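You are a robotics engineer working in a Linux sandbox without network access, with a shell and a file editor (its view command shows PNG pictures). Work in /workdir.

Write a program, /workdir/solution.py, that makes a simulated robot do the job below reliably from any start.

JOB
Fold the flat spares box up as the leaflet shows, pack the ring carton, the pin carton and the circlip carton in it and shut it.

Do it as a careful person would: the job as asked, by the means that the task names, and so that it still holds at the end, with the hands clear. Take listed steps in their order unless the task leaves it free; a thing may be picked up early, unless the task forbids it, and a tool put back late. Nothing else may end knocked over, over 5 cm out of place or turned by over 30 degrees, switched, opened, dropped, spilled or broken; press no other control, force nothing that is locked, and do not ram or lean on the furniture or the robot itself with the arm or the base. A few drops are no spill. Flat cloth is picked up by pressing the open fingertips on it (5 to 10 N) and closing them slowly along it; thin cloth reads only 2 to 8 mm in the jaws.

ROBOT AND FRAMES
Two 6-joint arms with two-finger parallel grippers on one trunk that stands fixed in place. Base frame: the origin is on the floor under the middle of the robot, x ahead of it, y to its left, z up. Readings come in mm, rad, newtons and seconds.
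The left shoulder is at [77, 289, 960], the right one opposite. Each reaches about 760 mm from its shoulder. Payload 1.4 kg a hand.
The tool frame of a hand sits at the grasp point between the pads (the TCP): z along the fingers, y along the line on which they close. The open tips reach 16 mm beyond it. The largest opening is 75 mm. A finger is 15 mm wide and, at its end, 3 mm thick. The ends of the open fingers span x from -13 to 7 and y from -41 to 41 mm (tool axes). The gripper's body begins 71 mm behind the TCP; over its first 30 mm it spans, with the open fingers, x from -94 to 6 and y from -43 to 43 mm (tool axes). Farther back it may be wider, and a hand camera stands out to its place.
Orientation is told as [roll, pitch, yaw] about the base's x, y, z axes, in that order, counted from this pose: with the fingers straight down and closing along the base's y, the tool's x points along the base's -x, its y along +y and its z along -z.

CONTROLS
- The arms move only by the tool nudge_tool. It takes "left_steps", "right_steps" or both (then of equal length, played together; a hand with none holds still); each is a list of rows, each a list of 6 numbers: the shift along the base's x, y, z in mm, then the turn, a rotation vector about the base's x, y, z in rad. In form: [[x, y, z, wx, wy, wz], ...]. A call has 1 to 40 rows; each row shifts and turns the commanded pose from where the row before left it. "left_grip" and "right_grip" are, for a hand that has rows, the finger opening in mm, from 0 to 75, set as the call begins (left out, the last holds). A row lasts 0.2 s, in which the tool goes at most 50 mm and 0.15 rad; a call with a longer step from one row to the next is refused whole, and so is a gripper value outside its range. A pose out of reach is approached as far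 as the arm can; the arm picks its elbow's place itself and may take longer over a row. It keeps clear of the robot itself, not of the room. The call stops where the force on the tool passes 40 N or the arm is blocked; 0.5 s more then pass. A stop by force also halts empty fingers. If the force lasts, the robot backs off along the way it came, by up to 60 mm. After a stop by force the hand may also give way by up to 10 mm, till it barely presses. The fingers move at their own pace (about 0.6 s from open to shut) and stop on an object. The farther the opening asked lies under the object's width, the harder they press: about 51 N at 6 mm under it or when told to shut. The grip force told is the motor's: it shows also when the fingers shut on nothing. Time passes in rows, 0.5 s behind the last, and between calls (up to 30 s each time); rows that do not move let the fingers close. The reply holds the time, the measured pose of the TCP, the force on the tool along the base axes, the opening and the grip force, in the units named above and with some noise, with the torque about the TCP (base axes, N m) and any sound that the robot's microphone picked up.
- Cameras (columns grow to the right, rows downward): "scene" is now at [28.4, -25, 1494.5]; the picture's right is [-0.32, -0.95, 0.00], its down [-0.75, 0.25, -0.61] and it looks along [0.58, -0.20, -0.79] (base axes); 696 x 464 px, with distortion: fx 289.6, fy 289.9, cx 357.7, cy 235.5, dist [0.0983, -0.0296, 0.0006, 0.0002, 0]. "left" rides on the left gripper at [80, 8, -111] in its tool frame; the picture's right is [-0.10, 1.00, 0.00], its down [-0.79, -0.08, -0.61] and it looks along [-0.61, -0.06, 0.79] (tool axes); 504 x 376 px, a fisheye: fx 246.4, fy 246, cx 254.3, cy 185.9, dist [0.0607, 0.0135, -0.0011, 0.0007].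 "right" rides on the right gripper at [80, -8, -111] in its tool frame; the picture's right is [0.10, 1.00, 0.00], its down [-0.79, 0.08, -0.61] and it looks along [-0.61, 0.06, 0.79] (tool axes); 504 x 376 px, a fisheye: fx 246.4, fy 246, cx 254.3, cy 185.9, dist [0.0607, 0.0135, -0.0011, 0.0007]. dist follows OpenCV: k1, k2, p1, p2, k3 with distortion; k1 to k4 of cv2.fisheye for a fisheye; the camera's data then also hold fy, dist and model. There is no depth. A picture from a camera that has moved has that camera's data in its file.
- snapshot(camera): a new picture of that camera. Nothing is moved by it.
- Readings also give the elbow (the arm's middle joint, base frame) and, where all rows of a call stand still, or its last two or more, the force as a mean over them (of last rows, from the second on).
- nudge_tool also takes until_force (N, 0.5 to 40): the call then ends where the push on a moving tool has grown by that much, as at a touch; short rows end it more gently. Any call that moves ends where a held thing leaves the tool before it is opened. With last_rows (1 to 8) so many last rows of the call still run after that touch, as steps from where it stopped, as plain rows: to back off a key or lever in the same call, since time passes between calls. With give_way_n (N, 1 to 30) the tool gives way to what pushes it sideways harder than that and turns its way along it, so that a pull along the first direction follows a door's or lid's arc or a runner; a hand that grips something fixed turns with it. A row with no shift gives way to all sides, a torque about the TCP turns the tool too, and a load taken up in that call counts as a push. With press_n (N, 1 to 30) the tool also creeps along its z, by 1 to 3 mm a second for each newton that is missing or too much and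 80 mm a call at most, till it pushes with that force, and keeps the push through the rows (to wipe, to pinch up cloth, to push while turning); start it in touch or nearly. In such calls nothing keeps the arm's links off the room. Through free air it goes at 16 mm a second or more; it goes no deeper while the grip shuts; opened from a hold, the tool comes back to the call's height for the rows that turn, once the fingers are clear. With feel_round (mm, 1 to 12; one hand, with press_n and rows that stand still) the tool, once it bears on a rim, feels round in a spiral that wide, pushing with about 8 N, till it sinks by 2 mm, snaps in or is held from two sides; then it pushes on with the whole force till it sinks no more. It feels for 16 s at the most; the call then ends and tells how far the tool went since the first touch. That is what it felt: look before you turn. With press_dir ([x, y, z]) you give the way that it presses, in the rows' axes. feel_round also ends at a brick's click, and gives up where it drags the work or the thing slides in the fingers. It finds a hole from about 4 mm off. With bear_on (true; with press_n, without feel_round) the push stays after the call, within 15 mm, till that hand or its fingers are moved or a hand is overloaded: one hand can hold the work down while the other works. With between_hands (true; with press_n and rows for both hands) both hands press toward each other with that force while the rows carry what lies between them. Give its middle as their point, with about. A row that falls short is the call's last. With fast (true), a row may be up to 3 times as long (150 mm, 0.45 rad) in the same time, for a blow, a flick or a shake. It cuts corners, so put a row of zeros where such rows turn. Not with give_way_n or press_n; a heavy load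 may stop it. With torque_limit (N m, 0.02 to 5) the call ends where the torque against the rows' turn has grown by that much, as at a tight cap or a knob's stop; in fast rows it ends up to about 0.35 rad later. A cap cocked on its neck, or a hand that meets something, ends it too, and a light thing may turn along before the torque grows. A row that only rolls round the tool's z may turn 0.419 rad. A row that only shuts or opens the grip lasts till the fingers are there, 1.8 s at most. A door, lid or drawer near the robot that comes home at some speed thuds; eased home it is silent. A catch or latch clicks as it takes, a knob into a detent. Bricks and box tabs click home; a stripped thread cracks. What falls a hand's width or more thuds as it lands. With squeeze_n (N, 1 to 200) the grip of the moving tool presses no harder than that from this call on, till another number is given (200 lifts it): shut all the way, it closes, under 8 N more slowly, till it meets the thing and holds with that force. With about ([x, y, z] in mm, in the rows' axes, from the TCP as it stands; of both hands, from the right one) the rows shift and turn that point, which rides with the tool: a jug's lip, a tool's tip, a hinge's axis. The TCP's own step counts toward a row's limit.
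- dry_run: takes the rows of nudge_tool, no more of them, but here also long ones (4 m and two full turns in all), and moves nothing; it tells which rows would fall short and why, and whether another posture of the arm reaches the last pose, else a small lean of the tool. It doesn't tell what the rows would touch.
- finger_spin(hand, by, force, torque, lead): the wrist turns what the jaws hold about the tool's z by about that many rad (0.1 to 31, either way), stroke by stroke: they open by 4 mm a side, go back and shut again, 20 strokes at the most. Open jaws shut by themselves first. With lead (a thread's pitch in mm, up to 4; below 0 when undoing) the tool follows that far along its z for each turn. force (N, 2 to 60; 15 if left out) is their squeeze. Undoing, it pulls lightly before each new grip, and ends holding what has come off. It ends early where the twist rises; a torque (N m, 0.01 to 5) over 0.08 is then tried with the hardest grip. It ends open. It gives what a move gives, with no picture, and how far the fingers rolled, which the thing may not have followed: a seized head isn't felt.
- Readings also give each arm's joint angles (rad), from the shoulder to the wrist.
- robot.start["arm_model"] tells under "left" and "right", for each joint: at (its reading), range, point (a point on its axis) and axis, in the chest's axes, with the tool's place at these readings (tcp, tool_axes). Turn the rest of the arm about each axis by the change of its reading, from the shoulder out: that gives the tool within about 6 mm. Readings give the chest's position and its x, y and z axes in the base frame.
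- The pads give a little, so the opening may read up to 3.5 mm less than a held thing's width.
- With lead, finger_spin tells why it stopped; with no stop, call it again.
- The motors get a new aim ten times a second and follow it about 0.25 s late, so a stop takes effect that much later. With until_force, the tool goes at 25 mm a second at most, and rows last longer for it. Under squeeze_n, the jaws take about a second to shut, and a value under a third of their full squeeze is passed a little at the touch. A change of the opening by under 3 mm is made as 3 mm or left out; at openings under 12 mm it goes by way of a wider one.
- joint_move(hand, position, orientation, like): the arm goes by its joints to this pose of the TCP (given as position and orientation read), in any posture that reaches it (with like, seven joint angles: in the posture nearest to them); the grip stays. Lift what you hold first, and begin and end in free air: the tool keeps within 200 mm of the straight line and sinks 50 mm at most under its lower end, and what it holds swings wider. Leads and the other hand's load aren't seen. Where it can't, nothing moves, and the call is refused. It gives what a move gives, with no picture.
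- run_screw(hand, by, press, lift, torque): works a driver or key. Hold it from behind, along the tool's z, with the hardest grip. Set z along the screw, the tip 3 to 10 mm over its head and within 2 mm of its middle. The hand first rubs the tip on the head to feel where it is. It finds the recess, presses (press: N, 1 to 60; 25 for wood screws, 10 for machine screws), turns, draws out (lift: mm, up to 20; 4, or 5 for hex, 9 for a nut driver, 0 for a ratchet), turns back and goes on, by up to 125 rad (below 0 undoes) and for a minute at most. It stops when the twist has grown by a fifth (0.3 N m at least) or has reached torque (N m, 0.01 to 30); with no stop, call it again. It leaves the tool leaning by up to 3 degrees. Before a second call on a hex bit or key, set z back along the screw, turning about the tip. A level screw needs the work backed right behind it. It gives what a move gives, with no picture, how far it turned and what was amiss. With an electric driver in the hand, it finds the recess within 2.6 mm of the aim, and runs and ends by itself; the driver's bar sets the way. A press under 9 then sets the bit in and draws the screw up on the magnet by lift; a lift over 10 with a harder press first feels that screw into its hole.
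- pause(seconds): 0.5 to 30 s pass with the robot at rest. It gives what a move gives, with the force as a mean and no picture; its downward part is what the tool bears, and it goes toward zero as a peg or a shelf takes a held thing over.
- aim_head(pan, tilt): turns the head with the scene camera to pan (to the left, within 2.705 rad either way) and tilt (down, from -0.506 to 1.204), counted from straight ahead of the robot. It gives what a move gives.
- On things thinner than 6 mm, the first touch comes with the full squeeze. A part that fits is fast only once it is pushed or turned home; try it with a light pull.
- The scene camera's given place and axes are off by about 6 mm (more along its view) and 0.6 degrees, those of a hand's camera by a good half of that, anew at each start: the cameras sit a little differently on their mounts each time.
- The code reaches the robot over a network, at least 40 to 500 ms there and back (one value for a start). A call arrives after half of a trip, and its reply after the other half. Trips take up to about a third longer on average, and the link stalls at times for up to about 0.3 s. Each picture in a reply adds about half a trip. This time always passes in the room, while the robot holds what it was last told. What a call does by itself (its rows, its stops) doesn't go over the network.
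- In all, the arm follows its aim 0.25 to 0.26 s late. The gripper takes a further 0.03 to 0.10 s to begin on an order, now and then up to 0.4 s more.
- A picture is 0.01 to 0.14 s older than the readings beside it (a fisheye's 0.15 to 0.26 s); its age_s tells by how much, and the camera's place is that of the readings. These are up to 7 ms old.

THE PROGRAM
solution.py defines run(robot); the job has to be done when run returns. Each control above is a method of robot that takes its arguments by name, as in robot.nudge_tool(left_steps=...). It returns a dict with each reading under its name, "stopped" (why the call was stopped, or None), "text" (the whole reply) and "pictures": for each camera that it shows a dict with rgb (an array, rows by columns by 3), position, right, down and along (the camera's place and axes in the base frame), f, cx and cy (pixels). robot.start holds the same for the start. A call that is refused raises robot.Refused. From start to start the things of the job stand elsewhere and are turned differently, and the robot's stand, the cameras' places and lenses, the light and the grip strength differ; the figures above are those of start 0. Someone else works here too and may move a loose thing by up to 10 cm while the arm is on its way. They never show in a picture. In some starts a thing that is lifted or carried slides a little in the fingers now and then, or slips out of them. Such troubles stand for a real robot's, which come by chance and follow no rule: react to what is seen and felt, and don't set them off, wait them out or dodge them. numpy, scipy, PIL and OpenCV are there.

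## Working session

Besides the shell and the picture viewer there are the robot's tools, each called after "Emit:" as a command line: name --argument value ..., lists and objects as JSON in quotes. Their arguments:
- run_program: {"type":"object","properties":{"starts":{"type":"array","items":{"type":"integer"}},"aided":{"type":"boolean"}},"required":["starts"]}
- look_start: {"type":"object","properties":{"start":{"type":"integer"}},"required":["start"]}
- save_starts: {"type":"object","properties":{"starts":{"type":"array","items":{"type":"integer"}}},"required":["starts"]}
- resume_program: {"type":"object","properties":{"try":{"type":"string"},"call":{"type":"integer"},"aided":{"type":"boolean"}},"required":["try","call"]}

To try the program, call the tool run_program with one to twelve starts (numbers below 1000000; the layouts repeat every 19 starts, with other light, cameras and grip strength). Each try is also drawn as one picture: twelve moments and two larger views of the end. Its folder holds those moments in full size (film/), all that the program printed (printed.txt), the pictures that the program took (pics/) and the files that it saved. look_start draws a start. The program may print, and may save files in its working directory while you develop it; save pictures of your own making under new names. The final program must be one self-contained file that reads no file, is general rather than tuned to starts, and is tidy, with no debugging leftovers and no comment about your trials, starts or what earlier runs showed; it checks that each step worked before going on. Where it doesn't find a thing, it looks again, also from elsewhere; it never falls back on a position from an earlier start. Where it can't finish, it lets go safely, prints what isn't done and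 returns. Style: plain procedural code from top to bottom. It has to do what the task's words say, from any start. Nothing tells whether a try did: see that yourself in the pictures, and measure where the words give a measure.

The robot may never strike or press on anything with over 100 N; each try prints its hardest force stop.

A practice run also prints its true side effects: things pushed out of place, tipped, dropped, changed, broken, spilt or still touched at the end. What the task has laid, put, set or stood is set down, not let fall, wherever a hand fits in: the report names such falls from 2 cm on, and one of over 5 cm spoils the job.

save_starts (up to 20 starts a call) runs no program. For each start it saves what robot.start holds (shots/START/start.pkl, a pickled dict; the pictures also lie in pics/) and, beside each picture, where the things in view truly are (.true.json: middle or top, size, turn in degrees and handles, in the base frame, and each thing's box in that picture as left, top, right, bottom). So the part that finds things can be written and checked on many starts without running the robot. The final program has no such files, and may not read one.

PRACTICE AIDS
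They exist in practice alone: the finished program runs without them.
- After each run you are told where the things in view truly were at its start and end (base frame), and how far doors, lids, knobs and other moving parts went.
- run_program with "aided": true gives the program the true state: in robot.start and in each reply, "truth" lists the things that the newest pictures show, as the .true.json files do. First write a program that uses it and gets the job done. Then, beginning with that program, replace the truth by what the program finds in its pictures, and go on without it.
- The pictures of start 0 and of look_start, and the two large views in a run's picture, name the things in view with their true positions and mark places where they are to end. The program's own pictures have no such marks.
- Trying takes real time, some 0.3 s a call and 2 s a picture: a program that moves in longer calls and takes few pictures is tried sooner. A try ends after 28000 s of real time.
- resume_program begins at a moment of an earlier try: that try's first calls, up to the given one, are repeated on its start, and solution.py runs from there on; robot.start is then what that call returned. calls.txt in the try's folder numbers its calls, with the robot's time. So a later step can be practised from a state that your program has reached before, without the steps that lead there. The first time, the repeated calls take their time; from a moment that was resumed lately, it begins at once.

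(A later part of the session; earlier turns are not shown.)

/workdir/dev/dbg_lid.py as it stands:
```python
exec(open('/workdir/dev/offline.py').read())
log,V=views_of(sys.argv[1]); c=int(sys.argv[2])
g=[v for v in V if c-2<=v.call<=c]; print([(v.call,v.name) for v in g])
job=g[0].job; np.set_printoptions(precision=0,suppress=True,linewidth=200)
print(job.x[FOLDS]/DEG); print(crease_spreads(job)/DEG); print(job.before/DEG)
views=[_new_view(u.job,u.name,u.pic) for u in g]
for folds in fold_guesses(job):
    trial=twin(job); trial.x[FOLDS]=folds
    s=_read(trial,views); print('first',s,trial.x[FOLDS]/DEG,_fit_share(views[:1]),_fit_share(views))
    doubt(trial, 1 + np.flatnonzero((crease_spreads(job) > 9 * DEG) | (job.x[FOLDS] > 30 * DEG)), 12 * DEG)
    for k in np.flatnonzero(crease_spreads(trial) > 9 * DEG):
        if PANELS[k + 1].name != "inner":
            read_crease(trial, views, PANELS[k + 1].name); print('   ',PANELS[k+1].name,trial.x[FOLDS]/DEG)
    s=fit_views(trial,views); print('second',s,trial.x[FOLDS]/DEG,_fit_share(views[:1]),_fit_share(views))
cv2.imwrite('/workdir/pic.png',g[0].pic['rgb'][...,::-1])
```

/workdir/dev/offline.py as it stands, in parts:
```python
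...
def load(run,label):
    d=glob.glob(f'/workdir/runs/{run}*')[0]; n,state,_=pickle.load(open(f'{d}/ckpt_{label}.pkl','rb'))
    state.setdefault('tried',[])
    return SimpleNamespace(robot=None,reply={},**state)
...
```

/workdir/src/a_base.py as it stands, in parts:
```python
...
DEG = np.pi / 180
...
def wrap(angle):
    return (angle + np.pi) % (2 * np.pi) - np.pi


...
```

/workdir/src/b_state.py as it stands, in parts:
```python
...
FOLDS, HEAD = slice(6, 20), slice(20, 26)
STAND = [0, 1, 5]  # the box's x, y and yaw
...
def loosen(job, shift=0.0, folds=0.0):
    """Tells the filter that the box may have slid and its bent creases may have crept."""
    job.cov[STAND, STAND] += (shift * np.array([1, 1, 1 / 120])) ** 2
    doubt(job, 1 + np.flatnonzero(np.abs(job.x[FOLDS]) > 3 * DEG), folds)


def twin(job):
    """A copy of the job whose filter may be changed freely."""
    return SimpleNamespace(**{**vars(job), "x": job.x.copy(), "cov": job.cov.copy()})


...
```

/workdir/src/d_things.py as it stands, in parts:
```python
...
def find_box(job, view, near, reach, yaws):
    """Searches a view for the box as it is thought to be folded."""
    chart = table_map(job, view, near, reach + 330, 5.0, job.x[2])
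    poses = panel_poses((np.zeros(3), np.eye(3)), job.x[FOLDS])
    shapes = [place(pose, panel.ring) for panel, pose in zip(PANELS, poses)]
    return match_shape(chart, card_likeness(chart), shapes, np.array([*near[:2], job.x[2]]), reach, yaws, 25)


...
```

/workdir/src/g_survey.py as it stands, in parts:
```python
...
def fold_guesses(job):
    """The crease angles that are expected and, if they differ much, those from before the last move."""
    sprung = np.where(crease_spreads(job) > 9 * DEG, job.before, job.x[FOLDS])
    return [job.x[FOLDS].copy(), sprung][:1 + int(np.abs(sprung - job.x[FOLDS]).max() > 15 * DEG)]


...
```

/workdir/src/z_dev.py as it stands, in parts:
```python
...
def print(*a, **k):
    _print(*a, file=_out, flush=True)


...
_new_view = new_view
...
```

```bash
cd /workdir && sed -n 95,308p src/k_walls.py
```

```text
    if front_edge_height(job) > 3:
        return lift_move("front", "inner", spots, 76 - 0.8 * fold(job, "front") / DEG)
    if attempt % 4 == 3:
        return lift_move("front", "inner", spots, 36)
    return pry_move("rim", "inner", spots, [30, 22], attempt)


def raise_front(job):
    misses = 0
    while fold(job, "front") < (24 if front_edge_height(job) < 50 else 12) * DEG:
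        if misses > 9:
            raise Failed("the front wall does not come up")
        before = front_edge_height(job)
        try_move(job, front_move(job, misses), misses)
        misses += front_edge_height(job) < before + 3


# ---------------------------------------------------------------- rolling the inner wall over

ROLL_OPENING = 66.0


def roll_track(job, stages, sizes, u):
    """The track on which a fingertip curls the inner front wall over."""
    poses = [stage[INDEX["inner"]] for stage in stages]
    normals = np.array([pose[1][:, 2] for pose in poses])
    points, edges = (np.array([place(pose, [u, v, -HALF_CARD]) for pose in poses]) for v in (-149, -170.6))
    inward = box_pose(job.x)[1][:, 1]
    back, overhang = np.clip(normals @ inward, 0, 1)[:, None], np.maximum((points - edges) @ inward, 0)[:, None]
    return SimpleNamespace(points=points - normals * back * (2.5 + 3 * back ** 4) - overhang * inward, normals=normals,
                           forces=sizes[:, None] * normals, steering=0.1)


def plan_roll(job, move):
    inward = box_pose(job.x)[1][:, 1]
    stages, sizes = stroke_stages(job, move, 6)
    choices = tool_choices(heading_of(inward), [0], np.arange(-45, 46, 7.5), [90, 270], False)
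    tips = lowest_point(choices) * [1, 0, 1] + np.sign(choices[:, :, 1] @ inward)[:, None] * EY * ROLL_OPENING / 2
    tips[np.abs(choices[:, 2, 0]) < 0.01, 0] = TIP[0]
    options = []
    for u in (0, -12, 12):
        track = roll_track(job, stages, sizes, u)
        points = np.vstack([track.points, in_box(job, [[u, -32, 52], [u, -46, 6], [0, -34, 74]])])
        forces = np.vstack([track.forces, np.outer([-14, -4, 0], EZ)])
        rots = np.repeat(choices[:, None], len(points), 1)
        positions = points - np.einsum("nkij,nj->nki", rots, tips)
        for hand in HANDS:
            rated = path_costs(job, hand, positions, rots, ROLL_OPENING, stages, forces, ["inner", "rim"], FINGER_SIDE != 0)
            rated.costs += 5 * (1 + choices[rated.keep, 2, 2]) + 0.01 * abs(u)
            options += [SimpleNamespace(hand=hand, cost=rated.costs[i], balls=rated.balls[i], aimed=rated.aimed[i],
                                        rot=choices[rated.keep[i]], tip=tips[rated.keep[i]], at=u,
                                        points=track.points, forces=track.forces) for i in best_few(rated, 5)]
    return pair_up(job, options, "floor", stages)


def box_tip(job, plan):
    return local(box_pose(job.x), tip_place(job, plan.hand, plan.tip))


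def lean_on(job, plan, point, force, rows=5):
    """Takes the plan's tip to a point, while its push changes to force (both in the box frame)."""
    forces = np.linspace(plan.force, box_pose(job.x)[1] @ force, rows + 1)[1:]
    points = np.linspace(tip_place(job, plan.hand, plan.tip), in_box(job, point), rows + 1)[1:]
    plan.force = forces[-1]
    through(job, plan.hand, points, plan.rot, plan.tip, forces, forces)


def capture_ears(job, plan):
    """Eases and presses the inner wall by turns till it has drawn the side walls in and slips past the ears.

    The finger bears near the rim, which makes the crease under the rim give before the one beyond it.
    """
    pull = 2.0
    for _ in range(8):
        _, ahead, height = box_tip(job, plan)
        if height < 43:
            return
        if ahead < -53:
            lean_on(job, plan, [plan.at, ahead, 68], [0, 0, 0], 3)
        lean_on(job, plan, [plan.at, -46, min(height + 8, 64)], [0, 0.9, -1.6], 4)
        wait(job, 1)
        lean_on(job, plan, [plan.at, -44, min(height, 58)], [0, 0, -8], 3)
        lean_on(job, plan, [plan.at, -46, min(height, 55) - 3], [0, -pull, -18], 3)
        heights = [99, 99, box_tip(job, plan)[2]]
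        while 43 < heights[-1] < heights[-3] - 0.3:
            wait(job, 4)
            heights.append(box_tip(job, plan)[2])
        pull = np.clip(pull + 0.15 * (box_tip(job, plan)[1] + 48), 0.5, 4)
    raise Failed("the inner wall does not go down")


def move_jaws(job, plan, opening, squeeze, point, force, tilt=0):
    """Takes the middle between the fingertips to a point while its push changes to force (both in the box frame).

    The hand ends tilted into the box by tilt (degrees). Returns the opening.
    """
    hand, middle, axes = plan.hand, plan.tip * [1, 0, 1], box_pose(job.x)[1]
    goal = at_tip(in_box(job, point), turn(-tilt * DEG * axes[:, 0]) @ plan.rot, middle)
    forces = np.linspace(plan.force, axes @ force, 6)[1:]
    plan.force = forces[-1]
    follow(job, {hand: line(tool_pose(job, hand), goal, tip=middle, rows=5)}, {hand: opening}, rest=3,
           pushes={hand: forces}, squeeze_n=squeeze)
    return job.arms[hand].opening


def pinch_rolled(job, plan):
    """Pinches the inner wall against the front wall, then rocks the hand so that it drags the tabs into their slots.

    Tells whether the walls have come together.
    """
    lean_on(job, plan, [plan.at, -47, 28], [0, -3, -4.5])
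    job.arms[plan.hand].gripping = True
    move_jaws(job, plan, 20, 25, [plan.at, -63, 24], [0, -3, -4])
    move_jaws(job, plan, 24, 25, [plan.at, -61, 14], [0, -1, -6])
    for squeeze, height in ((30, 10), (40, 3), (50, 3), (50, 3)):
        opening = move_jaws(job, plan, 0, squeeze, [plan.at, -68, height], [0, 0, -4])
        if opening < 13:
            break
    if not 5 < opening < 13:
        return False
    for tilt in (5, 9, 12, 15):
        if job.clicks < 2:
            move_jaws(job, plan, 0, squeeze, [plan.at, -68, box_tip(job, plan)[2]], [0, 0, -8], tilt)
    return True


def press_tabs(job, hand, rot):
    """Presses on the rim till both tabs have clicked home."""
    plan = SimpleNamespace(hand=hand, rot=rot, tip=lowest_point(rot), force=np.zeros(3))
    slide(job, hand, at_tip(in_box(job, [0, -67, 79]), rot, plan.tip), 12, grip=0, tip=plan.tip, rest=2)
    if glance(job, hand) < 0.65 or job.arms[hand].opening > 3:
        raise Failed("the inner wall has sprung open")
    for u in (0, -25, 25):
        if job.clicks >= 2:
            return
        lean_on(job, plan, [u, -67.5, 62], [0, 0, 0])
        lean_on(job, plan, [u, -67.5, 56], [0, 0, 0], 2)
        for force in (3, 8, 14, 20):
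            if job.clicks < 2:
                lean_on(job, plan, [u, -67.5, 50], [0, 0, -force])
        lean_on(job, plan, [u, -67.5, 52], [0, 0, 0])
        lean_on(job, plan, [u, -67.5, 72], [0, 0, 0])


def expect_rolled(job):
    for name, angle in zip(LOCKED_PANELS, (89.5, 80, 99, 89.5, 89.5, 88.7, 88.7)):
        expect(job, name, angle * DEG, 1.5 * DEG)


def roll_over(job, move, plan):
    """Curls the inner wall over with one finger of the open hand, pinches it against the front wall and locks it."""
    hand, rot, tip = plan.hand, plan.rot, plan.tip
    take_hold(job, plan)
    for last in (False, True):
        move.keys[0] = {name: fold(job, name) for name in move.keys[0]}
        track = roll_track(job, *stroke_stages(job, move, 30), plan.at)
        behind = track.points[0] - 14 * box_pose(job.x)[1][:, 1]
        if not last:
            travel(job, hand, at_tip(behind + 26 * EZ, rot, tip), ROLL_OPENING)
            glance(job, hand)
    through(job, hand, [behind + 16 * EZ, behind + 7 * EZ, *np.linspace(behind, track.points[0], 4)], rot, tip)
    expect(job, "front", 55 * DEG, 25 * DEG)
    expect_curl(job, 50 * DEG, 35 * DEG)
    doubt(job, [INDEX[name] for name in ("side-", "side+", "front ear-", "front ear+")], 10 * DEG)
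    plan.force = push_along(job, plan, track, 14, 1, 19)[1]
    if box_tip(job, plan)[1] < -WALL_V - 4:
        raise Failed("the inner wall has not curled over")
    capture_ears(job, plan)
    caught = pinch_rolled(job, plan)
    open_jaws(job, hand, WIDE)
    if not caught:
        raise Failed("the inner wall was not caught")
    expect_rolled(job)
    stand_off(job, hand, 76)
    press_tabs(job, hand, rot)
    if job.clicks < 2:
        raise Failed("the tabs have not clicked")


def roll_move(job):
    names = ("front", "rim", "inner")
    keys = [{name: fold(job, name) for name in names}]
    keys += [{name: max(angle * DEG, fold(job, name)) for name, angle in zip(names, angles)}
             for angles in ((90, 6, 5), (94, 30, 14), (94, 58, 20))]
    return SimpleNamespace(planner=plan_roll, player=roll_over, liked=FLAT_STANDS, fair=3.5, panel="inner", keys=keys,
                           pushes=[0.5, 2.6, 5.9, 7.8])


def lock_front(job):
    job.clicks = 0
    for attempt in range(6):
        square_sides(job, 66 * DEG)
        raise_front(job)
        try_move(job, roll_move(job), attempt)
        if job.clicks >= 2 and fold(job, "front") > 80 * DEG:
            expect_rolled(job)
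            job.locked = True
            return
    raise Failed("the inner wall's tabs have not clicked home")


def back_ear_move(job, s):
    name = "back ear" + TAG[s]
    keys = [{name: fold(job, name)}, {name: 110 * DEG}, {name: 155 * DEG}]
    return stroke_move(name, keys, [0.4, 0.9, 1], [(s * 141, 110.3)], 20, back=0.2)


def square_back_ears(job):
    for s in TAG:
        for attempt in range(4):
            if fold(job, "back ear" + TAG[s]) < 84 * DEG:
                try_move(job, back_ear_move(job, s), attempt)
```

```bash
cd /workdir && python3 dev/dbg_lid.py 118_start131 633 | grep -v '^    '; cat >> dev/dbg_lid.py <<'EOF'
v=[v for v in V if v.call==c+2]
if v:
    v=v[0]; view=_new_view(v.job,v.name,v.pic); job=v.job
    for folds in fold_guesses(job):
        trial=twin(job); trial.x[FOLDS]=folds
        score,x,y,yaw=find_box(trial,view,job.x[:2],200,job.x[5] + np.arange(-60, 61, 4) * DEG)
        trial.x[STAND]=x,y,wrap(yaw); loosen(trial,shift=12); print(score,x,y,yaw/DEG,job.x[STAND])
        print(_read(trial,[view]),trial.x[FOLDS]/DEG,_fit_share([view]),trial.x[STAND])
        print(_read(trial,views),trial.x[FOLDS]/DEG,_fit_share(views))
EOF
python3 dev/dbg_lid.py 118_start131 633 | tail -6; python3 - <<'EOF'
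import cv2
im=cv2.imread('/workdir/pic.png'); cv2.imwrite('/workdir/pic.png',cv2.resize(im[110:350,230:480],None,fx=3.5,fy=3.5,interpolation=cv2.INTER_CUBIC))
EOF
```

```text
[(631, 'scene'), (632, 'left'), (633, 'right')]
[89. 90. 91. 88. 89. 90. 91. 80. 99. 88. 93. 86. 88. 87.]
[ 0.  1.  5.  0.  1.  5.  0.  1.  1. 29. 29. 29.  5.  5.]
[89. 90. 91. 88. 89. 90. 91. 79. 99. 19. 24. 60. 88. 87.]
first 315.2413023808198 [ 89.  90.  91.  88.  89.  90.  91.  80.  99.  76. 102.  45.  88.  87.] 0.7934272300469484 0.8329938900203666
second 315.9827657359877 [ 89.  90.  78.  88.  89. 109.  91.  80.  99.  76. 102.  45.  89.  87.] 0.7991071428571429 0.8169291338582677
first 314.96389856699403 [ 89.  90.  91.  88.  89.  90.  91.  80.  99.  76. 102.  44.  88.  87.] 0.7934272300469484 0.847870182555781
second 316.8930322990483 [ 89.  90.  91.  88.  89.  90.  91.  80.  99.  76. 102.  45.  89.  87.] 0.8018433179723502 0.8326612903225806
0.9092965126037598 426.9850105654566 51.84988109461172 28.464640286779844 [432.  47.   1.]
122.45578362562537 [89. 90. 91. 88. 89. 90. 91. 80. 99. 83. 38. 89. 86. 87.] 0.784037558685446 [428.  53.   1.]
239.76541004066308 [89. 90. 91. 88. 89. 90. 91. 80. 99. 83. 38. 89. 86. 87.] 0.8033707865168539
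0.5381221771240234 491.9850105654566 51.84988109461172 92.46464028677984 [432.  47.   1.]
-51.32525998948256 [89. 90. 91. 88. 89. 90. 91. 80. 99. 72. 24. 60. 88. 87.] 0.14925373134328357 [492.  52.   2.]
-139.91925756786804 [89. 90. 91. 88. 89. 90. 91. 80. 99. 24. 36.  0. 88. 87.] 0.24017467248908297
```

View /workdir/pic.png

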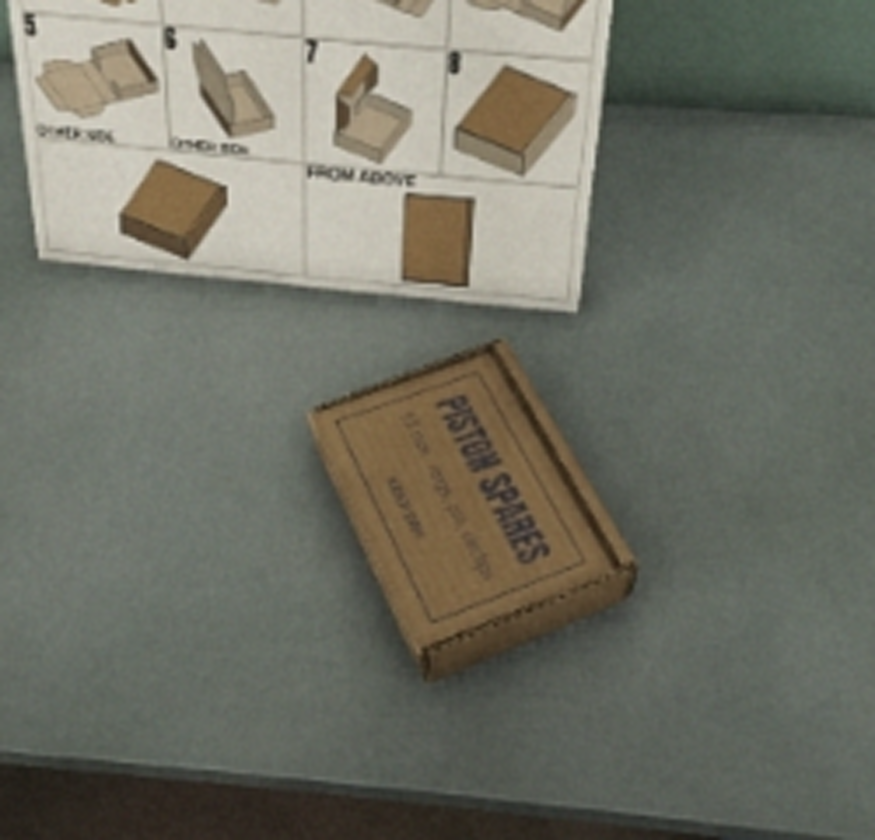

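```bash
cd /workdir && cat src/e_motion.py | sed -n 1,200p | grep -v '^$' | sed -n 1,175p; python3 - <<'EOF'
import pickle,numpy as np
np.set_printoptions(precision=1,suppress=True,linewidth=200)
for run,c in (('118_start134',394),('118_start137',321),('118_start131',321),('118_start130',0)):
    log,_=pickle.load(open(f'/workdir/runs/{run}/log.pkl','rb'))
    if not c: c=[n for n,_,_,r in log if 'click' in r['text']][0]+1
    print(run)
    for n,name,kw,r in log:
        if c-3<=n<=c+1: print(n,{k:(np.sum(v,0) if k=='right_steps' else v) for k,v in kw.items() if k!='left_steps'},np.array(r['right_position']),np.array(r['right_wrist_force']),r['right_grip_width'],r['right_grip_force'])
EOF
```

```text
# ---------------------------------------------------------------- moving
ROW_SHIFT, ROW_TURN = 46.0, 0.14
MOST_LEAD = 84.0  # how far the motors' aim may lie beyond the hand before the arm counts as blocked
def lead_size(leads):
    """A lead counts for more if it is upward."""
    return np.linalg.norm(leads + 20 * EZ, axis=-1)
def lead_joints(job, hand, path):
    """Aims that make the joints follow path in spite of their friction, and the way each last went."""
    arm = job.arms[hand]
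    lag = joint_lag(job, hand, path)
    play = arm_errors(job, hand)[0][5]
    before, way = arm.q + play * arm.way - JOINT_FLEX * joint_strain(job, hand), arm.way.copy()
    aims = []
    for q, dead in zip(path, lag):
        way = np.clip(way + (q - before) / 0.0015, -1, 1)
        aims.append(q + way * (dead - play))
        before = q
    return np.array(aims), way
def rows_for(hand, aims):
    """Splits each step between aims so that no row is too long. Returns the number of rows for each step."""
    position, rot = chain(hand, aims)[:2]
    shift = np.linalg.norm(np.diff(position, axis=0), axis=1)
    angle = np.linalg.norm(turn_between(rot[:-1], rot[1:]), axis=1)
    return np.maximum(np.ceil(np.maximum(shift / ROW_SHIFT, angle / ROW_TURN) * 1.04), 1).astype(int)
def send(job, aims, grips=None, rest=0, **options):
    """Plays joint aims (the same number for each hand named). Returns why it stopped early, or None."""
    aims = {hand: np.vstack([job.arms[hand].aim, a, np.repeat(a[-1:], rest, 0)]) for hand, a in aims.items()}
    parts = np.max([rows_for(hand, a) for hand, a in aims.items()], 0)
    times = np.r_[0, np.concatenate([k + np.arange(1, n + 1) / n for k, n in enumerate(parts)])]
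    for first in range(0, len(times) - 1, 40):
        call = dict(options)
        for hand in aims:
            some = between(aims[hand], times[first:first + 41])
            position, rot = chain(hand, some)[:2]
            rows = np.hstack([np.diff(position, axis=0), turn_between(rot[:-1], rot[1:])])
            call[hand + "_steps"] = rows.round(6).tolist()
            if first == 0 and grips and grips.get(hand) is not None:
                call[hand + "_grip"] = job.arms[hand].asked = float(grips[hand])
            job.arms[hand].aim = some[-1]
        reply = job.robot.nudge_tool(**call)
        take_reply(job, reply)
        if reply["stopped"] or "out of reach" in reply["text"]:
            for hand in HANDS if reply["stopped"] else aims:
                job.arms[hand].aim, job.arms[hand].lost = job.arms[hand].q.copy(), 0.03
            return reply["stopped"] or "out of reach"
    return None
def within_lead(hand, q, aims, offsets, most=MOST_LEAD):
    """The aims with as much of the offsets as keeps them near enough to the joints q."""
    shares = np.linspace(1, 0, 26)[:, None, None]
    sizes = lead_size(chain(hand, aims + shares * offsets)[0] - chain(hand, q)[0])
    return aims + shares[np.argmax((sizes < most) | (shares[..., 0] == 0), 0), 0] * offsets
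def follow(job, paths, grips=None, rest=0, free=False, pushes=None, beside=None, surge=0, **options):
    """Moves true hands through poses, one for each row. With free, nothing touches them at the end.
    Till the last rows, the pushes may take a lead that is greater by surge.
    """
    aims, ways, starts = dict(beside or {}), {}, {}
    for hand, (positions, rots) in paths.items():
        q, room = motor_joints(job, hand, positions, rots)
        if room.min() < -0.03:
            raise Failed(f"the {hand} hand cannot reach where it is needed")
        aims[hand], ways[hand] = lead_joints(job, hand, q)
        if pushes and hand in pushes:
            most = MOST_LEAD + surge * np.clip(np.arange(len(q))[::-1] / 3, 0, 1)
            aims[hand] = within_lead(hand, q, aims[hand], push_offset(hand, q, pushes[hand]), most)
        aims[hand] = np.clip(aims[hand], JOINT_LOW + 0.005, JOINT_HIGH - 0.005)
        starts[hand] = np.vstack([job.arms[hand].q, q])
    stopped = send(job, aims, grips, rest, **options)
    for hand in paths:
        job.arms[hand].way = ways[hand]
        if free and not stopped:
            learn_lag(job, hand, starts[hand])
    return stopped
def learn_lag(job, hand, path):
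    """After a free move, corrects the aim that the robot is thought to hold, by where the joints came to rest."""
    arm = job.arms[hand]
    went = np.array([(path[-1] - path[k]) * arm.way for k in range(max(len(path) - 4, 0), len(path) - 1)]).max(0)
    clear = went > 0.006 + 2 * (arm.lost > 0.01) * JOINT_LAG
    lag = joint_lag(job, hand, arm.q)
    miss = (arm.aim - arm.q - arm.way * lag) * clear
    gain = arm.lost ** 2 / (arm.lost ** 2 + 0.003 ** 2)
    arm.aim = arm.aim - gain * miss
    arm.lag_scale = np.clip(arm.lag_scale + 0.08 * (1 - gain) * miss * arm.way / lag, 0.6, 1.6)
    arm.lost = np.hypot(np.sqrt(1 - gain * clear) * arm.lost, 0.0005)
def push_offset(hand, q, pushes):
    """How far beyond q the joints have to be aimed for the fingertips to press with these forces (N).
    Three more columns, if there are any, give a moment (N mm).
    """
    pushes = np.asarray(pushes, float)[..., None, :]
    position, rot, points, axes = chain(hand, q)
    torques = (np.cross(axes, (position + rot @ TIP)[..., None, :] - points) * pushes[..., :3]).sum(-1)
    if pushes.shape[-1] > 3:
        torques = torques + (axes * pushes[..., 3:]).sum(-1)
    return torques / 1000 * (1 / JOINT_STIFFNESS + JOINT_FLEX)
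def line(start, end, step=25.0, tip=TIP, rows=None):
    """Poses from start (left out) to end that move the point tip along a straight line."""
    a, b = place(start, tip), place(end, tip)
    rotvec = turn_between(start[1], end[1])
    rows = rows or int(max(np.linalg.norm(b - a) / step, np.linalg.norm(rotvec) / min(step / 220, 0.11))) + 1
    share = np.arange(1, rows + 1)[:, None] / rows
    rots = turn(share * rotvec) @ start[1]
    return a + share * (b - a) - rots @ tip, rots
def at_tip(point, rot, tip=TIP):
    return np.asarray(point, float) - rot @ tip, rot
def joined(*paths):
    return np.concatenate([p[0] for p in paths]), np.concatenate([p[1] for p in paths])
def settle(job, hand, pose, tip=TIP, within=1.2, tries=4):
    """Corrects a free hand till the point tip is where pose puts it."""
    for _ in range(tries):
        if np.linalg.norm(tip_place(job, hand, tip) - place(pose, tip)) < within:
            break
        follow(job, {hand: line(tool_pose(job, hand), pose, tip=tip, rows=1)}, free=True)
def slide(job, hand, pose, step=25.0, grip=None, tip=TIP, free=True, **options):
    return follow(job, {hand: line(tool_pose(job, hand), pose, step, tip)}, {hand: grip}, free=free, **options)
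def through(job, hand, points, rot, tip, forces=None, brace=None, **options):
    """Takes the tool's point tip through points, one for each row, while the holding hand bears the forces brace."""
    points = np.asarray(points, float)
    path = (points - rot @ tip, np.broadcast_to(rot, (len(points), 3, 3)))
    helper, beside = job.arms[OTHER[hand]], {}
    if brace is not None and helper.holds is not None:
        offsets = push_offset(OTHER[hand], helper.q, np.asarray(brace) * [-0.6, -0.6, 0])
        beside[OTHER[hand]] = within_lead(OTHER[hand], helper.q, helper.hold_aim, offsets, MOST_LEAD + 15)
    if follow(job, {hand: path}, pushes=None if forces is None else {hand: np.asarray(forces)}, beside=beside, **options):
        raise Failed(f"the {hand} hand was stopped at the box")
def wait(job, seconds):
    take_reply(job, job.robot.pause(seconds=seconds))
def shut_jaws(job, hand, squeeze):
    """Grips with a squeeze (N). Returns the opening."""
    arm = job.arms[hand]
    arm.gripping = True
    send(job, {hand: arm.aim[None]}, {hand: 0}, rest=8, squeeze_n=squeeze)
    return arm.opening
def open_jaws(job, hand, opening):
    arm = job.arms[hand]
    for _ in range(3):
        send(job, {hand: arm.aim[None]}, {hand: opening}, rest=2, squeeze_n=200)
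        if arm.opening > opening - 6:
            arm.gripping, arm.load = False, None
            return
    raise Failed(f"the {hand} hand does not open")
def tool_choices(toward, tilts, leans, twists, sift=True):
    """Rotations whose fingertips tilt toward a heading and lean across it (degrees)."""
    tilt, lean, twist = grid_points(tilts, leans, twists).T * DEG
    rots = spin(2, toward) @ spin(1, -tilt) @ spin(0, lean) @ spin(2, twist) @ DOWN
    return rots[rots[:, 2, 2] < -0.62] if sift else rots
def hand_rotation(heading, lean, lean_heading=None):
    """The fingers' tips lean toward lean_heading; upright, the camera looks toward heading."""
    lean_heading = heading if lean_heading is None else lean_heading
    return spin(2, lean_heading) @ spin(1, -np.asarray(lean)) @ spin(2, heading - np.asarray(lean_heading)) @ DOWN
def bearing(hand, point):
    return heading_of(point[:2] - ARM_BASE[hand][:2])
def park_pose(hand):
    side = np.sign(ARM_BASE[hand][1])
    return np.array([310.0, side * 380, 1040.0]), hand_rotation(side * 0.3, 0.33)
118_start134
391 {'squeeze_n': 30, 'right_steps': array([10.1, -3.8,  4.7,  0. , -0. , -0. ]), 'right_grip': 0.0} [442.6  -2.2 769.5] [7.8 6.8 2.2] 8.6 38.3
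392 {'squeeze_n': 30, 'right_steps': array([-16.4,  -3.1, -33.6,  -0.2,   0.1,  -0. ]), 'right_grip': 0.0} [439.6   0.8 767. ] [-9.  -9.1  8.9] 9.6 32.1
393 {'squeeze_n': 30, 'right_steps': array([ 0.7,  3.7, -3.8, -0.1, -0. ,  0. ]), 'right_grip': 0.0} [439.7   1.5 766.7] [ -8.6 -11.8  10.3] 11.0 34.2
394 {'squeeze_n': 200, 'right_steps': array([0., 0., 0., 0., 0., 0.]), 'right_grip': 75.0} [440.3 -11.4 767.1] [ 0.5 -0.3  0. ] 49.2 0.1
395 {'squeeze_n': 200, 'right_steps': array([0., 0., 0., 0., 0., 0.]), 'right_grip': 75.0} [441.7  -8.4 768.4] [4.  2.8 0.9] 74.8 0.0
118_start137
318 {'squeeze_n': 30, 'right_steps': array([10.9, -3.4,  4.1,  0. , -0. , -0. ]), 'right_grip': 0.0} [392.2  24.1 772.2] [6.7 7.4 3.3] 8.9 26.6
319 {'squeeze_n': 30, 'right_steps': array([-16.1,  -5.1, -29. ,  -0.2,   0. ,  -0. ]), 'right_grip': 0.0} [389.2  26.7 770.5] [-7.4 -9.9 10. ] 9.9 32.4
320 {'squeeze_n': 30, 'right_steps': array([ 0.8,  3.7, -3.4, -0.1, -0. ,  0. ]), 'right_grip': 0.0} [389.3  26.9 770.3] [ -8.1 -11.9   9.9] 11.9 29.4
321 {'squeeze_n': 200, 'right_steps': array([0., 0., 0., 0., 0., 0.]), 'right_grip': 75.0} [389.1  16.  767.4] [-3.5 -2.2 -1.2] 47.5 0.1
322 {'squeeze_n': 200, 'right_steps': array([0., 0., 0., 0., 0., 0.]), 'right_grip': 75.0} [389.9  13.9 769.3] [ 0.5 -1.2  2.5] 74.9 0.0
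118_start131
318 {'squeeze_n': 30, 'right_steps': array([22.3,  4.2, 29.8,  0.1, -0.1,  0. ]), 'right_grip': 0.0} [412.7  20.1 771. ] [5.1 5.8 3.9] 8.8 29.5
319 {'squeeze_n': 30, 'right_steps': array([-19.2,  -4.4, -29.2,  -0.2,   0. ,  -0. ]), 'right_grip': 0.0} [409.3  22.9 768.9] [-3.  -5.1 10.8] 9.4 31.8
320 {'squeeze_n': 30, 'right_steps': array([ 0.4,  2.8, -2.4, -0.1, -0. ,  0. ]), 'right_grip': 0.0} [409.5  23.7 768.4] [ -4.2 -10.4  11.3] 10.7 31.4
321 {'squeeze_n': 200, 'right_steps': array([0., 0., 0., 0., 0., 0.]), 'right_grip': 75.0} [412.9   2.7 769.4] [ 1.2 -3.6 13. ] 74.3 0.1
322 {'right_steps': array([ 15.9,  -1.4, 133. ,  -0. ,  -0.1,  -0. ])} [407.    5.5 845.4] [ 1.5 -0.7 -3.2] 75.0 0.0
118_start130
293 {'squeeze_n': 30, 'right_steps': array([-20.4,  -9.2, -40.6,  -0.2,   0. ,  -0. ]), 'right_grip': 0.0} [414.7  80.6 767.7] [ -6.5 -11.2  10.5] 9.3 31.4
294 {'squeeze_n': 30, 'right_steps': array([ 0.3,  2.7, -4.2, -0.1, -0. ,  0. ]), 'right_grip': 0.0} [415.   81.1 767.1] [ -7.7 -13.2  10.7] 10.8 33.5
295 {'squeeze_n': 30, 'right_steps': array([ 0.1,  3.2, -1.9, -0. , -0. , -0. ]), 'right_grip': 0.0} [415.6  82.5 766.6] [-2.8 -9.2 11.8] 12.4 33.3
296 {'squeeze_n': 200, 'right_steps': array([0., 0., 0., 0., 0., 0.]), 'right_grip': 75.0} [421.4  60.8 771.9] [ 0.5 -4.3 13.7] 74.4 0.1
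297 {'right_steps': array([-13.7, -43.3, 117.2,   0. ,  -0.1,  -0. ])} [388.3  37.6 823.8] [ 6.2  9.7 -1.9] 75.0 0.0
```

```bash
cd /workdir && awk '/--- lock_front/,/--- square_back/' runs/118_start133/out.txt | cut -c1-200; cat src/m_pack.py
```

```text
--- lock_front at call 287, clock 652
 287 >> roll inner: r 1.8/2.8 at 0 z [ 61.  -0. -79.] hold [ 0. 40.] [ 30. -52. -80.] var 0.0 1s
 292 r 69/74 box 442 187 y-8 (-5 +3 +1)
       pushed 95% 10.2 N  fe- 126 fe+ 127 fr 98 rim 52 in 12
 337 !! the right hand cannot reach where it is needed  s- 89 fe- 90 s+ 89 fe+ 90 fr 91 rim 75 in 105
 347 A 217/220 box 441 187 y-8 (-4 +1 +1) fe- 90/115MISS rim 77/83 in 102/93
 347 >> roll inner: r 2.3/3.1 at 0 z [ 61.  -0. -79.] hold [ 0. 40.] [ 29. -52. -80.] var 0.5 1s
 351 r 60/69 box 441 186 y-8 (-4 +4 +1) fe- 90/115MISS in 101/93
       pushed 0% 7.8 N 
 353 !! the inner wall has not curled over 
 361 A 219/222 box 440 188 y-8 (-4 +2 +0) fe- 90/113MISS in 100/90
 361 >> slide l at [-95.8   0.   24. ] from [436. 190.  -8.] to [440.  60.   0.]
 363 l 105/136 box 440 188 y-8 (-4 +3 +0) in 100/90
 371 l 106/136 box 451 56 y0 (-1 +4 +1) in 100/90
 371 >> roll inner: r 0.6/1.8 at 12 z [ 26.  -0. -97.] hold [ 0. 40.] [ 18. -65. -74.] var 1.0 5s
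 375 r 53/60 box 451 56 y0 (-1 +7 +0) fe- 90/112MISS in 100/90
       pushed 0% 7.8 N  rim 80
 377 !! the inner wall has not curled over 
 385 A 214/215 box 450 58 y0 (-2 +3 +0)
 385 >> roll inner: r 1.3/2.6 at 0 z [ 13.  -0. -99.] hold [-32.  40.] [  4. -31. -95.] var 1.5 1s
 389 r 63/76 box 450 58 y0 (-2 +4 +0) fe- 90/82 rim 80/63MISS
   [390] heard: click, click
       pushed 0% 7.8 N  rim 84 in 95
 404 r 51/52 box 450 57 y0 (-2 +5 +0)
--- square_back_ears at call 404, clock 1024
# ---------------------------------------------------------------- packing

CARTON_SQUEEZE = 7.0
CLEAR_MIDDLE, CLEAR_HALF = np.array([0.0, 4.0]), np.array([83.0, 53.0])  # the floor that wings and flap leave free


def carton_grips(twist, lean, tilt):
    """Tool rotations in a carton's frame. The fingers lean along its held faces and tilt across them."""
    return spin(2, twist) @ spin(1, -lean) @ spin(0, tilt) @ DOWN


def grip_positions(rots, middles, base, opening):
    """Tool positions at which the fingers' ends lie round cartons at middles that stand at the height base."""
    claws = turned(rots, claw_points(0))
    lowest = claws[..., 2].min(-1)
    low = (claws[..., 2] < lowest[..., None] + 9)[..., None]
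    positions = middles - (claws * low).sum(-2) / low.sum(-2)
    positions[..., 2] = base + 3.5 - lowest + np.abs(rots[..., 2, 1]) * opening / 2
    return positions


def floor_slots(job, name):
    """Places (u, v, turn) on the box's floor for a carton, and their costs, which are least at the box's ends."""
    size = CARTON_SIZE[name]
    slots = grid_points(np.arange(-72, 73, 8), [-20, -8, 4, 16, 28], np.arange(4) * np.pi / 2)
    half = np.abs(spin(2, slots[:, 2]) @ size)[:, :2] / 2
    spare = CLEAR_HALF - np.abs(slots[:, :2] - CLEAR_MIDDLE) - half
    costs = 0.03 * spare[:, 0] + 0.1 * (half[:, 0] - half.min()) + 0.01 * np.abs(slots[:, 1] - CLEAR_MIDDLE[1])
    for other, (middle, axes) in job.packed.items():
        gaps = np.abs(slots[:, :2] - middle[:2]) - half - (np.abs(axes) @ CARTON_SIZE[other])[:2] / 2
        costs += crowding(gaps.max(1), 5, 16)
    keep = (spare.min(1) > 4) & (costs < 5)
    return slots[keep], costs[keep] - costs[keep].min(initial=5)


def table_slots(job, name):
    """Free places (u, v, turn) on the table from which a carton is easy to take, and their costs."""
    spots = grid_points(np.arange(275, 520, 15), np.arange(-330, 330, 15), [job.x[2]])
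    spots = spots[[cv2.pointPolygonTest(job.footing, (x, y), True) > -8 for x, y, _ in spots]]
    others = SimpleNamespace(**{**vars(job), "packed": [name, *job.packed]})
    card = [panel_distance(panel, pose, spots + up * EZ) for panel, pose in zip(PANELS, present_panels(job)) for up in (0, 40)]
    costs = (crowding(np.min(card + [thing_gaps(others, spots)], 0), 55, 95)
             + ((spots[:, 0] - 380) / 150) ** 2 + np.linalg.norm(spots - job.cartons[name][0], axis=1) / 400)
    best = np.argsort(costs)[:12]
    turns = np.arange(0, 360, 20) * DEG
    slots = [[u, v, angle] for u, v, _ in local(box_pose(job.x), spots[best]) for angle in turns]
    return np.reshape(slots, (-1, 3)), np.repeat(costs[best], len(turns))


def over_carton(positions, rots):
    """Where the hand waits before it takes a carton: a little above it, and from there back along the fingers."""
    return positions + 24 * EZ + rots[..., 2] * (CARRY_HEIGHT - 24) / rots[..., 2:, 2]


def rate_reaches(job, hand, starts, positions, rots, opening):
    """Costs of going down from starts to these poses."""
    paths = np.stack([starts, positions + 24 * EZ, positions], 1)
    rated = path_costs(job, hand, paths, np.repeat(rots[:, None], 3, 1), opening, [present_panels(job)] * 3, np.zeros(3))
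    balls = local(box_pose(job.x), rated.balls[:, -1])
    for name, pose in job.packed.items():
        gaps = block_gaps(pose, CARTON_SIZE[name] / 2, balls) - RADII
        rated.costs += crowding(gaps.min(1, initial=99), 2, 8)
    costs = np.full(len(positions), np.inf)
    costs[rated.keep] = rated.costs
    return costs


def plan_pack(job, move):
    size, (middle, axes) = CARTON_SIZE[move.name], job.cartons[move.name]
    slots, slot_costs = move.slots(job, move.name)
    leans = np.arange(-49, 50, 7) * DEG
    twists, tilts, _ = grid_points([0, -12, 12], [0, -8, 8, -15, 15], [0]).T * DEG
    slot, drop_lean = np.divmod(np.arange(len(slots) * len(leans)), len(leans))
    best = NO_PLAN
    for hand in HANDS if len(slots) else ():
        for quarter in range(4):
            width = size[1 - quarter % 2]
            opening = min(width + 24, WIDE)
            grips = carton_grips(twists[:, None] + quarter * np.pi / 2, leans, tilts[:, None])
            picks = axes @ grips.reshape(-1, 3, 3)
            ends = grip_positions(picks, middle, table_height(job), opening)
            pick_costs = (rate_reaches(job, hand, over_carton(ends, picks), ends, picks, opening).reshape(-1, len(leans))
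                          + leans ** 2 + ((twists / (12 * DEG)) ** 2 + (tilts * (width + 16) / 7) ** 2)[:, None])
            askew = pick_costs.min(1).argmin()
            if pick_costs.min() >= best.total:
                continue
            turns = spin(2, slots[slot, 2]) @ grips[askew, drop_lean]
            drops = box_pose(job.x)[1] @ turns
            ends = grip_positions(drops, in_box(job, slots[slot] * [1, 1, 0]), job.x[2] + HALF_CARD, width + 9)
            costs = (rate_reaches(job, hand, ends + CARRY_HEIGHT * EZ, ends, drops, width + 9) + slot_costs[slot]
                     + pick_costs[askew, :, None] + ((leans[:, None] - leans[drop_lean]) / (12 * DEG)) ** 2)
            i, k = np.unravel_index(costs.argmin(), costs.shape)
            if costs[i, k] < best.total:
                best = SimpleNamespace(hand=hand, total=costs[i, k], width=width, opening=opening,
                                       rot=axes @ grips[askew, i], slot=slots[slot[k]], drop_rot=turns[k])
    return best


def pick_carton(job, name, plan):
    """Takes a carton up. Returns False if it lies elsewhere than the plan thought."""
    hand, arm, (middle, axes) = plan.hand, job.arms[plan.hand], job.cartons[name]
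    position = grip_positions(plan.rot, middle, table_height(job), plan.opening)
    travel(job, hand, (over_carton(position, plan.rot), plan.rot), plan.opening)
    wait(job, 0.5)
    if not find_carton(job, take_view(job, hand), name, middle, 130):
        del job.cartons[name]
        return False
    order = 4 if name == "ring" else 2
    twist = wrap(order * heading_of(axes.T @ job.cartons[name][1][:, 0])) / order
    if np.linalg.norm(job.cartons[name][0] - middle) > 22 or abs(twist) > 14 * DEG:
        return False
    middle, axes, rot = job.cartons[name][0], spin(2, twist) @ axes, spin(2, twist) @ plan.rot
    position = grip_positions(rot, middle, table_height(job), plan.opening)
    slide(job, hand, (position + 24 * EZ, rot), 14)
    settle(job, hand, (position + 24 * EZ, rot))
    slide(job, hand, (position, rot), 7)
    del job.cartons[name]
    shut_jaws(job, hand, CARTON_SQUEEZE)
    check_load(job, plan)
    arm.taken = tool_pose(job, hand)
    arm.load = local(arm.taken, place((middle, axes), CARTON_POINTS * CARTON_SIZE[name]))
    slide(job, hand, (position + 24 * EZ, rot), 10)
    slide(job, hand, (over_carton(position, rot), rot), 14)
    check_load(job, plan)
    return True


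def check_load(job, plan):
    if not plan.width - 6 < job.arms[plan.hand].opening < plan.width + 7:
        raise Failed("a carton is not in the jaws")


def drop_pose(job, plan):
    """The point of the tool and its load that will touch the floor first, where it is to be, and the tool's rotation."""
    rot = box_pose(job.x)[1] @ plan.drop_rot
    load = job.arms[plan.hand].load
    lowest = min((load @ rot[2]).min(), rot[2] @ lowest_point(rot))
    tip = load.mean(0) + (lowest - load.mean(0) @ rot[2]) * rot[2]
    return in_box(job, [*plan.slot[:2], HALF_CARD]), rot, tip


def pack_carton(job, move, plan):
    hand = plan.hand
    if job.arms[hand].holds is not None:
        stand_off(job, hand)
    park(job, OTHER[hand])
    if not pick_carton(job, move.name, plan):
        return
    point, rot, tip = drop_pose(job, plan)
    travel(job, hand, at_tip(point + CARRY_HEIGHT * EZ, rot, tip))
    check_load(job, plan)
    glance(job, hand)
    point, rot, tip = drop_pose(job, plan)
    settle(job, hand, at_tip(point + 58 * EZ, rot, tip), tip)
    slide(job, hand, at_tip(point + 18 * EZ, rot, tip), 12, tip=tip)
    check_load(job, plan)
    touch_down(job, hand, point, rot, tip)
    through(job, hand, [tip_place(job, hand, tip) + 0.5 * EZ] * 2, rot, tip)
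    open_jaws(job, hand, job.arms[hand].opening + 10)
    slide(job, hand, at_tip(point + (CARRY_HEIGHT + 10) * EZ, rot, tip), 12, tip=tip)
    loosen(job, 1.5)
    find_carton(job, look(job, hand), move.name, point, 60)


def lies_inside(job, name):
    corners = local(box_pose(job.x), place(job.cartons[name], CARTON_POINTS * CARTON_SIZE[name]))
    return (np.abs(corners[:, :2] - CLEAR_MIDDLE) < CLEAR_HALF + 5).all()


def pack_move(job, name):
    """A carton that lies too near or too far to be packed in one go is first put down at a better place."""
    move = SimpleNamespace(planner=plan_pack, player=pack_carton, liked=FLAT_STANDS + WING_STANDS, fair=3.0,
                           panel="lid", name=name, slots=floor_slots)
    if not 280 < job.cartons[name][0][0] < 520 and plan_pack(job, move).total > move.fair:
        move.slots, move.fair = table_slots, 6.0
    return move


def pack_cartons(job):
    let_go(job)
    look_again(job)
    for name in CARTON_SIZE:
        for attempt in range(9):
            if name not in job.cartons:
                let_go(job)
                if search_cartons(job, [name]):
                    raise Failed(f"the {name} carton was not found")
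            if lies_inside(job, name):
                box, (middle, axes) = box_pose(job.x), job.cartons[name]
                job.packed[name] = local(box, middle), box[1].T @ axes
                break
            try_move(job, pack_move(job, name), attempt // 2)
        else:
            raise Failed(f"the {name} carton is not in the box")
```

```bash
cd /workdir && python3 - <<'EOF'
import pickle,numpy as np
np.set_printoptions(precision=1,suppress=True,linewidth=200)
for run,a,c in (('118_start131',483,503),('118_start132',612,640)):
    log,V=pickle.load(open(f'/workdir/runs/{run}/log.pkl','rb'))
    print(run)
    for n,name,kw,r in log:
        if a<=n<=c:
            h='left' if 'left_steps' in kw else 'right'
            T={t['name'][:4]:(np.round(t['centre'][:3]).tolist(),round(t.get('yaw',0))) for t in r.get('truth',[]) or [] if 'carton' in t['name']}
            if name=='snapshot' and not T: continue
            print(n,name,kw.get('camera',''),h[0],np.array(r[h+'_position']),r[h+'_grip_width'],T)
    for v in V:
        if a<=v[0]<=c and v[1]!='x': print(v[0],v[1],{k:(p[0].round(0).tolist()) for k,p in v[4]['cartons'].items()})
EOF
```

```text
118_start131Traceback (most recent call last):
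  File "<stdin>", line 11, in <module>
KeyError: 'right_position'
```

```bash
cd /workdir && python3 - <<'EOF'
import pickle,numpy as np
np.set_printoptions(precision=1,suppress=True,linewidth=200)
for run,a,c,h,nm in (('118_start131',483,503,'left','ring'),('118_start132',612,634,'right','circ')):
    log,V=pickle.load(open(f'/workdir/runs/{run}/log.pkl','rb'))
    print(run)
    for n,name,kw,r in log:
        if a<=n<=c:
            T={t['name'][:4]:(np.round(t['centre'][:3]).tolist(),round(t.get('yaw',0))) for t in r.get('truth',[]) or [] if 'carton' in t['name']}
            if name=='snapshot': print(n,kw,T)
            elif h+'_steps' in kw: print(n,np.array(r[h+'_position']),np.array(r[h+'_orientation'])*57.3,r[h+'_grip_width'],r[h+'_grip_force'],np.array(r[h+'_wrist_force']))
    for v in V:
        if a<=v[0]<=c and v[1]!='x': print(v[0],v[1],{k:(p[0].round(0).tolist(),round(np.degrees(np.arctan2(p[1][1,0],p[1][0,0])))) for k,p in v[4]['cartons'].items()})
EOF
```

```text
118_start131
483 {'camera': 'right'} {'ring': ([315.0, -131.0, 749.0], -164), 'pin ': ([535.0, -163.0, 750.0], -39), 'circ': ([514.0, -101.0, 749.0], -160)}
484 [ 306.  -146.4  829.7] [   2.8    5.  -164.7] 74.8 0.1 [-4.4 12.   0.1]
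486 {'camera': 'left'} {'ring': ([315.0, -131.0, 749.0], -164), 'pin ': ([535.0, -163.0, 750.0], -39), 'circ': ([514.0, -101.0, 749.0], -160)}
487 [ 308.8 -136.3  783. ] [   1.4    4.5 -160.7] 74.8 0.1 [-0.6 -0.4  2.2]
488 [ 306.1 -139.6  783.3] [   2.     4.6 -160.5] 74.8 0.0 [ 2.1 -1.8 -2.5]
489 [ 305.7 -142.4  787.3] [   2.6    4.7 -161.2] 74.8 0.0 [  5.2 -10.3  -0.8]
490 [ 307.3 -141.7  787.5] [   2.8    4.8 -161.6] 74.8 0.1 [  4.3 -10.4  -1.8]
491 [ 306.4 -135.4  786.9] [   1.6    4.8 -160.8] 74.8 0.0 [ 2.5 -8.1 -1.7]
492 [ 307.9 -137.3  761.7] [   1.8    4.8 -160.2] 74.6 0.1 [ 0.2 -4.   6. ]
493 [ 309.7 -139.4  761.1] [   2.6    5.1 -160. ] 0.0 1.6 [-1.5 -2.   4.5]
494 [ 311.8 -143.1  767. ] [   3.3    5.2 -160. ] 0.0 0.1 [-3.9  8.6  1.5]
495 [ 311.5 -141.8  766.9] [   3.     5.1 -160. ] 38.0 0.1 [-3.8  8.  -0.6]
496 [ 302.  -142.3  836.8] [   2.6    5.1 -160.2] 38.0 0.1 [ 0.5  0.3 -3.7]
497 [ 311.3  377.7 1044.1] [ -1.8 -19.6  18.9] 38.0 0.1 [3.7 0.  3.3]
499 {'camera': 'scene'} {'ring': ([366.0, -197.0, 749.0], -166), 'pin ': ([535.0, -163.0, 750.0], -39), 'circ': ([514.0, -101.0, 749.0], -160)}
500 {'camera': 'left'} {'ring': ([366.0, -197.0, 749.0], -166), 'pin ': ([535.0, -163.0, 750.0], -39), 'circ': ([514.0, -101.0, 749.0], -160)}
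501 {'camera': 'right'} {'ring': ([366.0, -197.0, 749.0], -166), 'pin ': ([535.0, -163.0, 750.0], -39), 'circ': ([514.0, -101.0, 749.0], -160)}
503 {'camera': 'scene'} {'ring': ([366.0, -197.0, 749.0], -166), 'pin ': ([535.0, -163.0, 750.0], -39), 'circ': ([514.0, -101.0, 749.0], -160)}
483 right {'ring': ([315.0, -130.0, 750.0], 105), 'pin': ([535.0, -160.0, 751.0], 144), 'circlip': ([515.0, -100.0, 750.0], 18)}
486 left {'ring': ([315.0, -130.0, 750.0], 105), 'pin': ([535.0, -160.0, 751.0], 144), 'circlip': ([515.0, -100.0, 750.0], 18)}
499 scene {'pin': ([535.0, -160.0, 751.0], 144), 'circlip': ([515.0, -100.0, 750.0], 18)}
500 left {'pin': ([535.0, -160.0, 751.0], 144), 'circlip': ([515.0, -100.0, 750.0], 18)}
501 right {'pin': ([535.0, -160.0, 751.0], 144), 'circlip': ([515.0, -100.0, 750.0], 18)}
503 scene {'pin': ([535.0, -160.0, 751.0], 144), 'circlip': ([515.0, -100.0, 750.0], 18)}
118_start132
612 {'camera': 'right'} {'ring': ([376.0, 80.0, 752.0], -136), 'pin ': ([530.0, -124.0, 750.0], 74), 'circ': ([567.0, -29.0, 749.0], 55)}
613 [ 504.2 -109.5  835.3] [  2.1 -29.4 -21.8] 75.1 0.0 [ 7.7  4.1 -1.1]
615 {'camera': 'right'} {'ring': ([376.0, 80.0, 752.0], -136), 'pin ': ([530.0, -124.0, 750.0], 74), 'circ': ([567.0, -29.0, 749.0], 55)}
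616 [ 529.8 -120.   789.1] [  2.3 -29.6 -19.3] 75.1 0.0 [-6.4 -2.1  1.8]
617 [ 531.5 -117.1  789. ] [  2.8 -29.9 -18.8] 75.1 0.1 [-7.9 -3.1  1.6]
618 [ 529.3 -116.8  789. ] [  2.3 -29.4 -18.8] 75.1 0.0 [-7.9 -4.6  1. ]
619 [ 526.2 -118.   784.9] [  1.9 -29.2 -18.9] 75.1 0.1 [ 1.  -0.8  2.7]
620 [ 529.4 -116.8  787.3] [  2.4 -29.7 -18.9] 75.1 0.1 [-5.8 -3.4 -0.4]
621 [ 525.4 -117.5  761.1] [  2.  -29.2 -18.3] 75.1 0.0 [ 0.2 -0.6  3.4]
622 [ 526.  -117.4  760.6] [  1.9 -29.3 -17.8] 0.0 10.3 [-3.9 -2.9  4.1]
623 [ 526.7 -117.8  761.6] [  1.9 -29.5 -17.9] 0.0 10.7 [2.1 0.5 0.5]
624 [ 526.8 -117.7  761.8] [  2.  -29.5 -17.9] 38.1 0.1 [ 1.2  0.6 -0.1]
625 [ 496.2 -109.3  823.6] [  2.1 -29.6 -17.9] 38.1 0.1 [ 8.1  2.3 -1.8]
626 [ 312.9 -381.4 1042.1] [ -0.4 -20.4 -20.4] 38.1 0.0 [5.8 0.5 3.3]
628 {'camera': 'scene'} {'ring': ([376.0, 80.0, 752.0], -136), 'pin ': ([476.0, -75.0, 750.0], 74), 'circ': ([567.0, -29.0, 749.0], 55)}
629 {'camera': 'left'} {'ring': ([376.0, 80.0, 752.0], -136), 'pin ': ([476.0, -75.0, 750.0], 74), 'circ': ([567.0, -29.0, 749.0], 55)}
630 {'camera': 'right'} {'ring': ([376.0, 80.0, 752.0], -136), 'pin ': ([476.0, -75.0, 750.0], 74), 'circ': ([567.0, -29.0, 749.0], 55)}
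632 {'camera': 'scene'} {'ring': ([376.0, 80.0, 752.0], -136), 'pin ': ([476.0, -75.0, 750.0], 74), 'circ': ([567.0, -29.0, 749.0], 55)}
612 right {'pin': ([526.0, -124.0, 756.0], 72), 'circlip': ([562.0, -30.0, 755.0], 54)}
615 right {'pin': ([526.0, -124.0, 756.0], 72), 'circlip': ([562.0, -30.0, 755.0], 54), 'ring': ([374.0, 80.0, 752.0], 135)}
628 scene {'circlip': ([562.0, -30.0, 755.0], 54), 'ring': ([374.0, 80.0, 752.0], 135)}
629 left {'circlip': ([562.0, -30.0, 755.0], 54), 'ring': ([374.0, 80.0, 752.0], 135)}
630 right {'circlip': ([562.0, -30.0, 755.0], 54), 'ring': ([374.0, 80.0, 752.0], 135)}
632 scene {'circlip': ([562.0, -30.0, 755.0], 54), 'ring': ([374.0, 80.0, 752.0], 135)}
```

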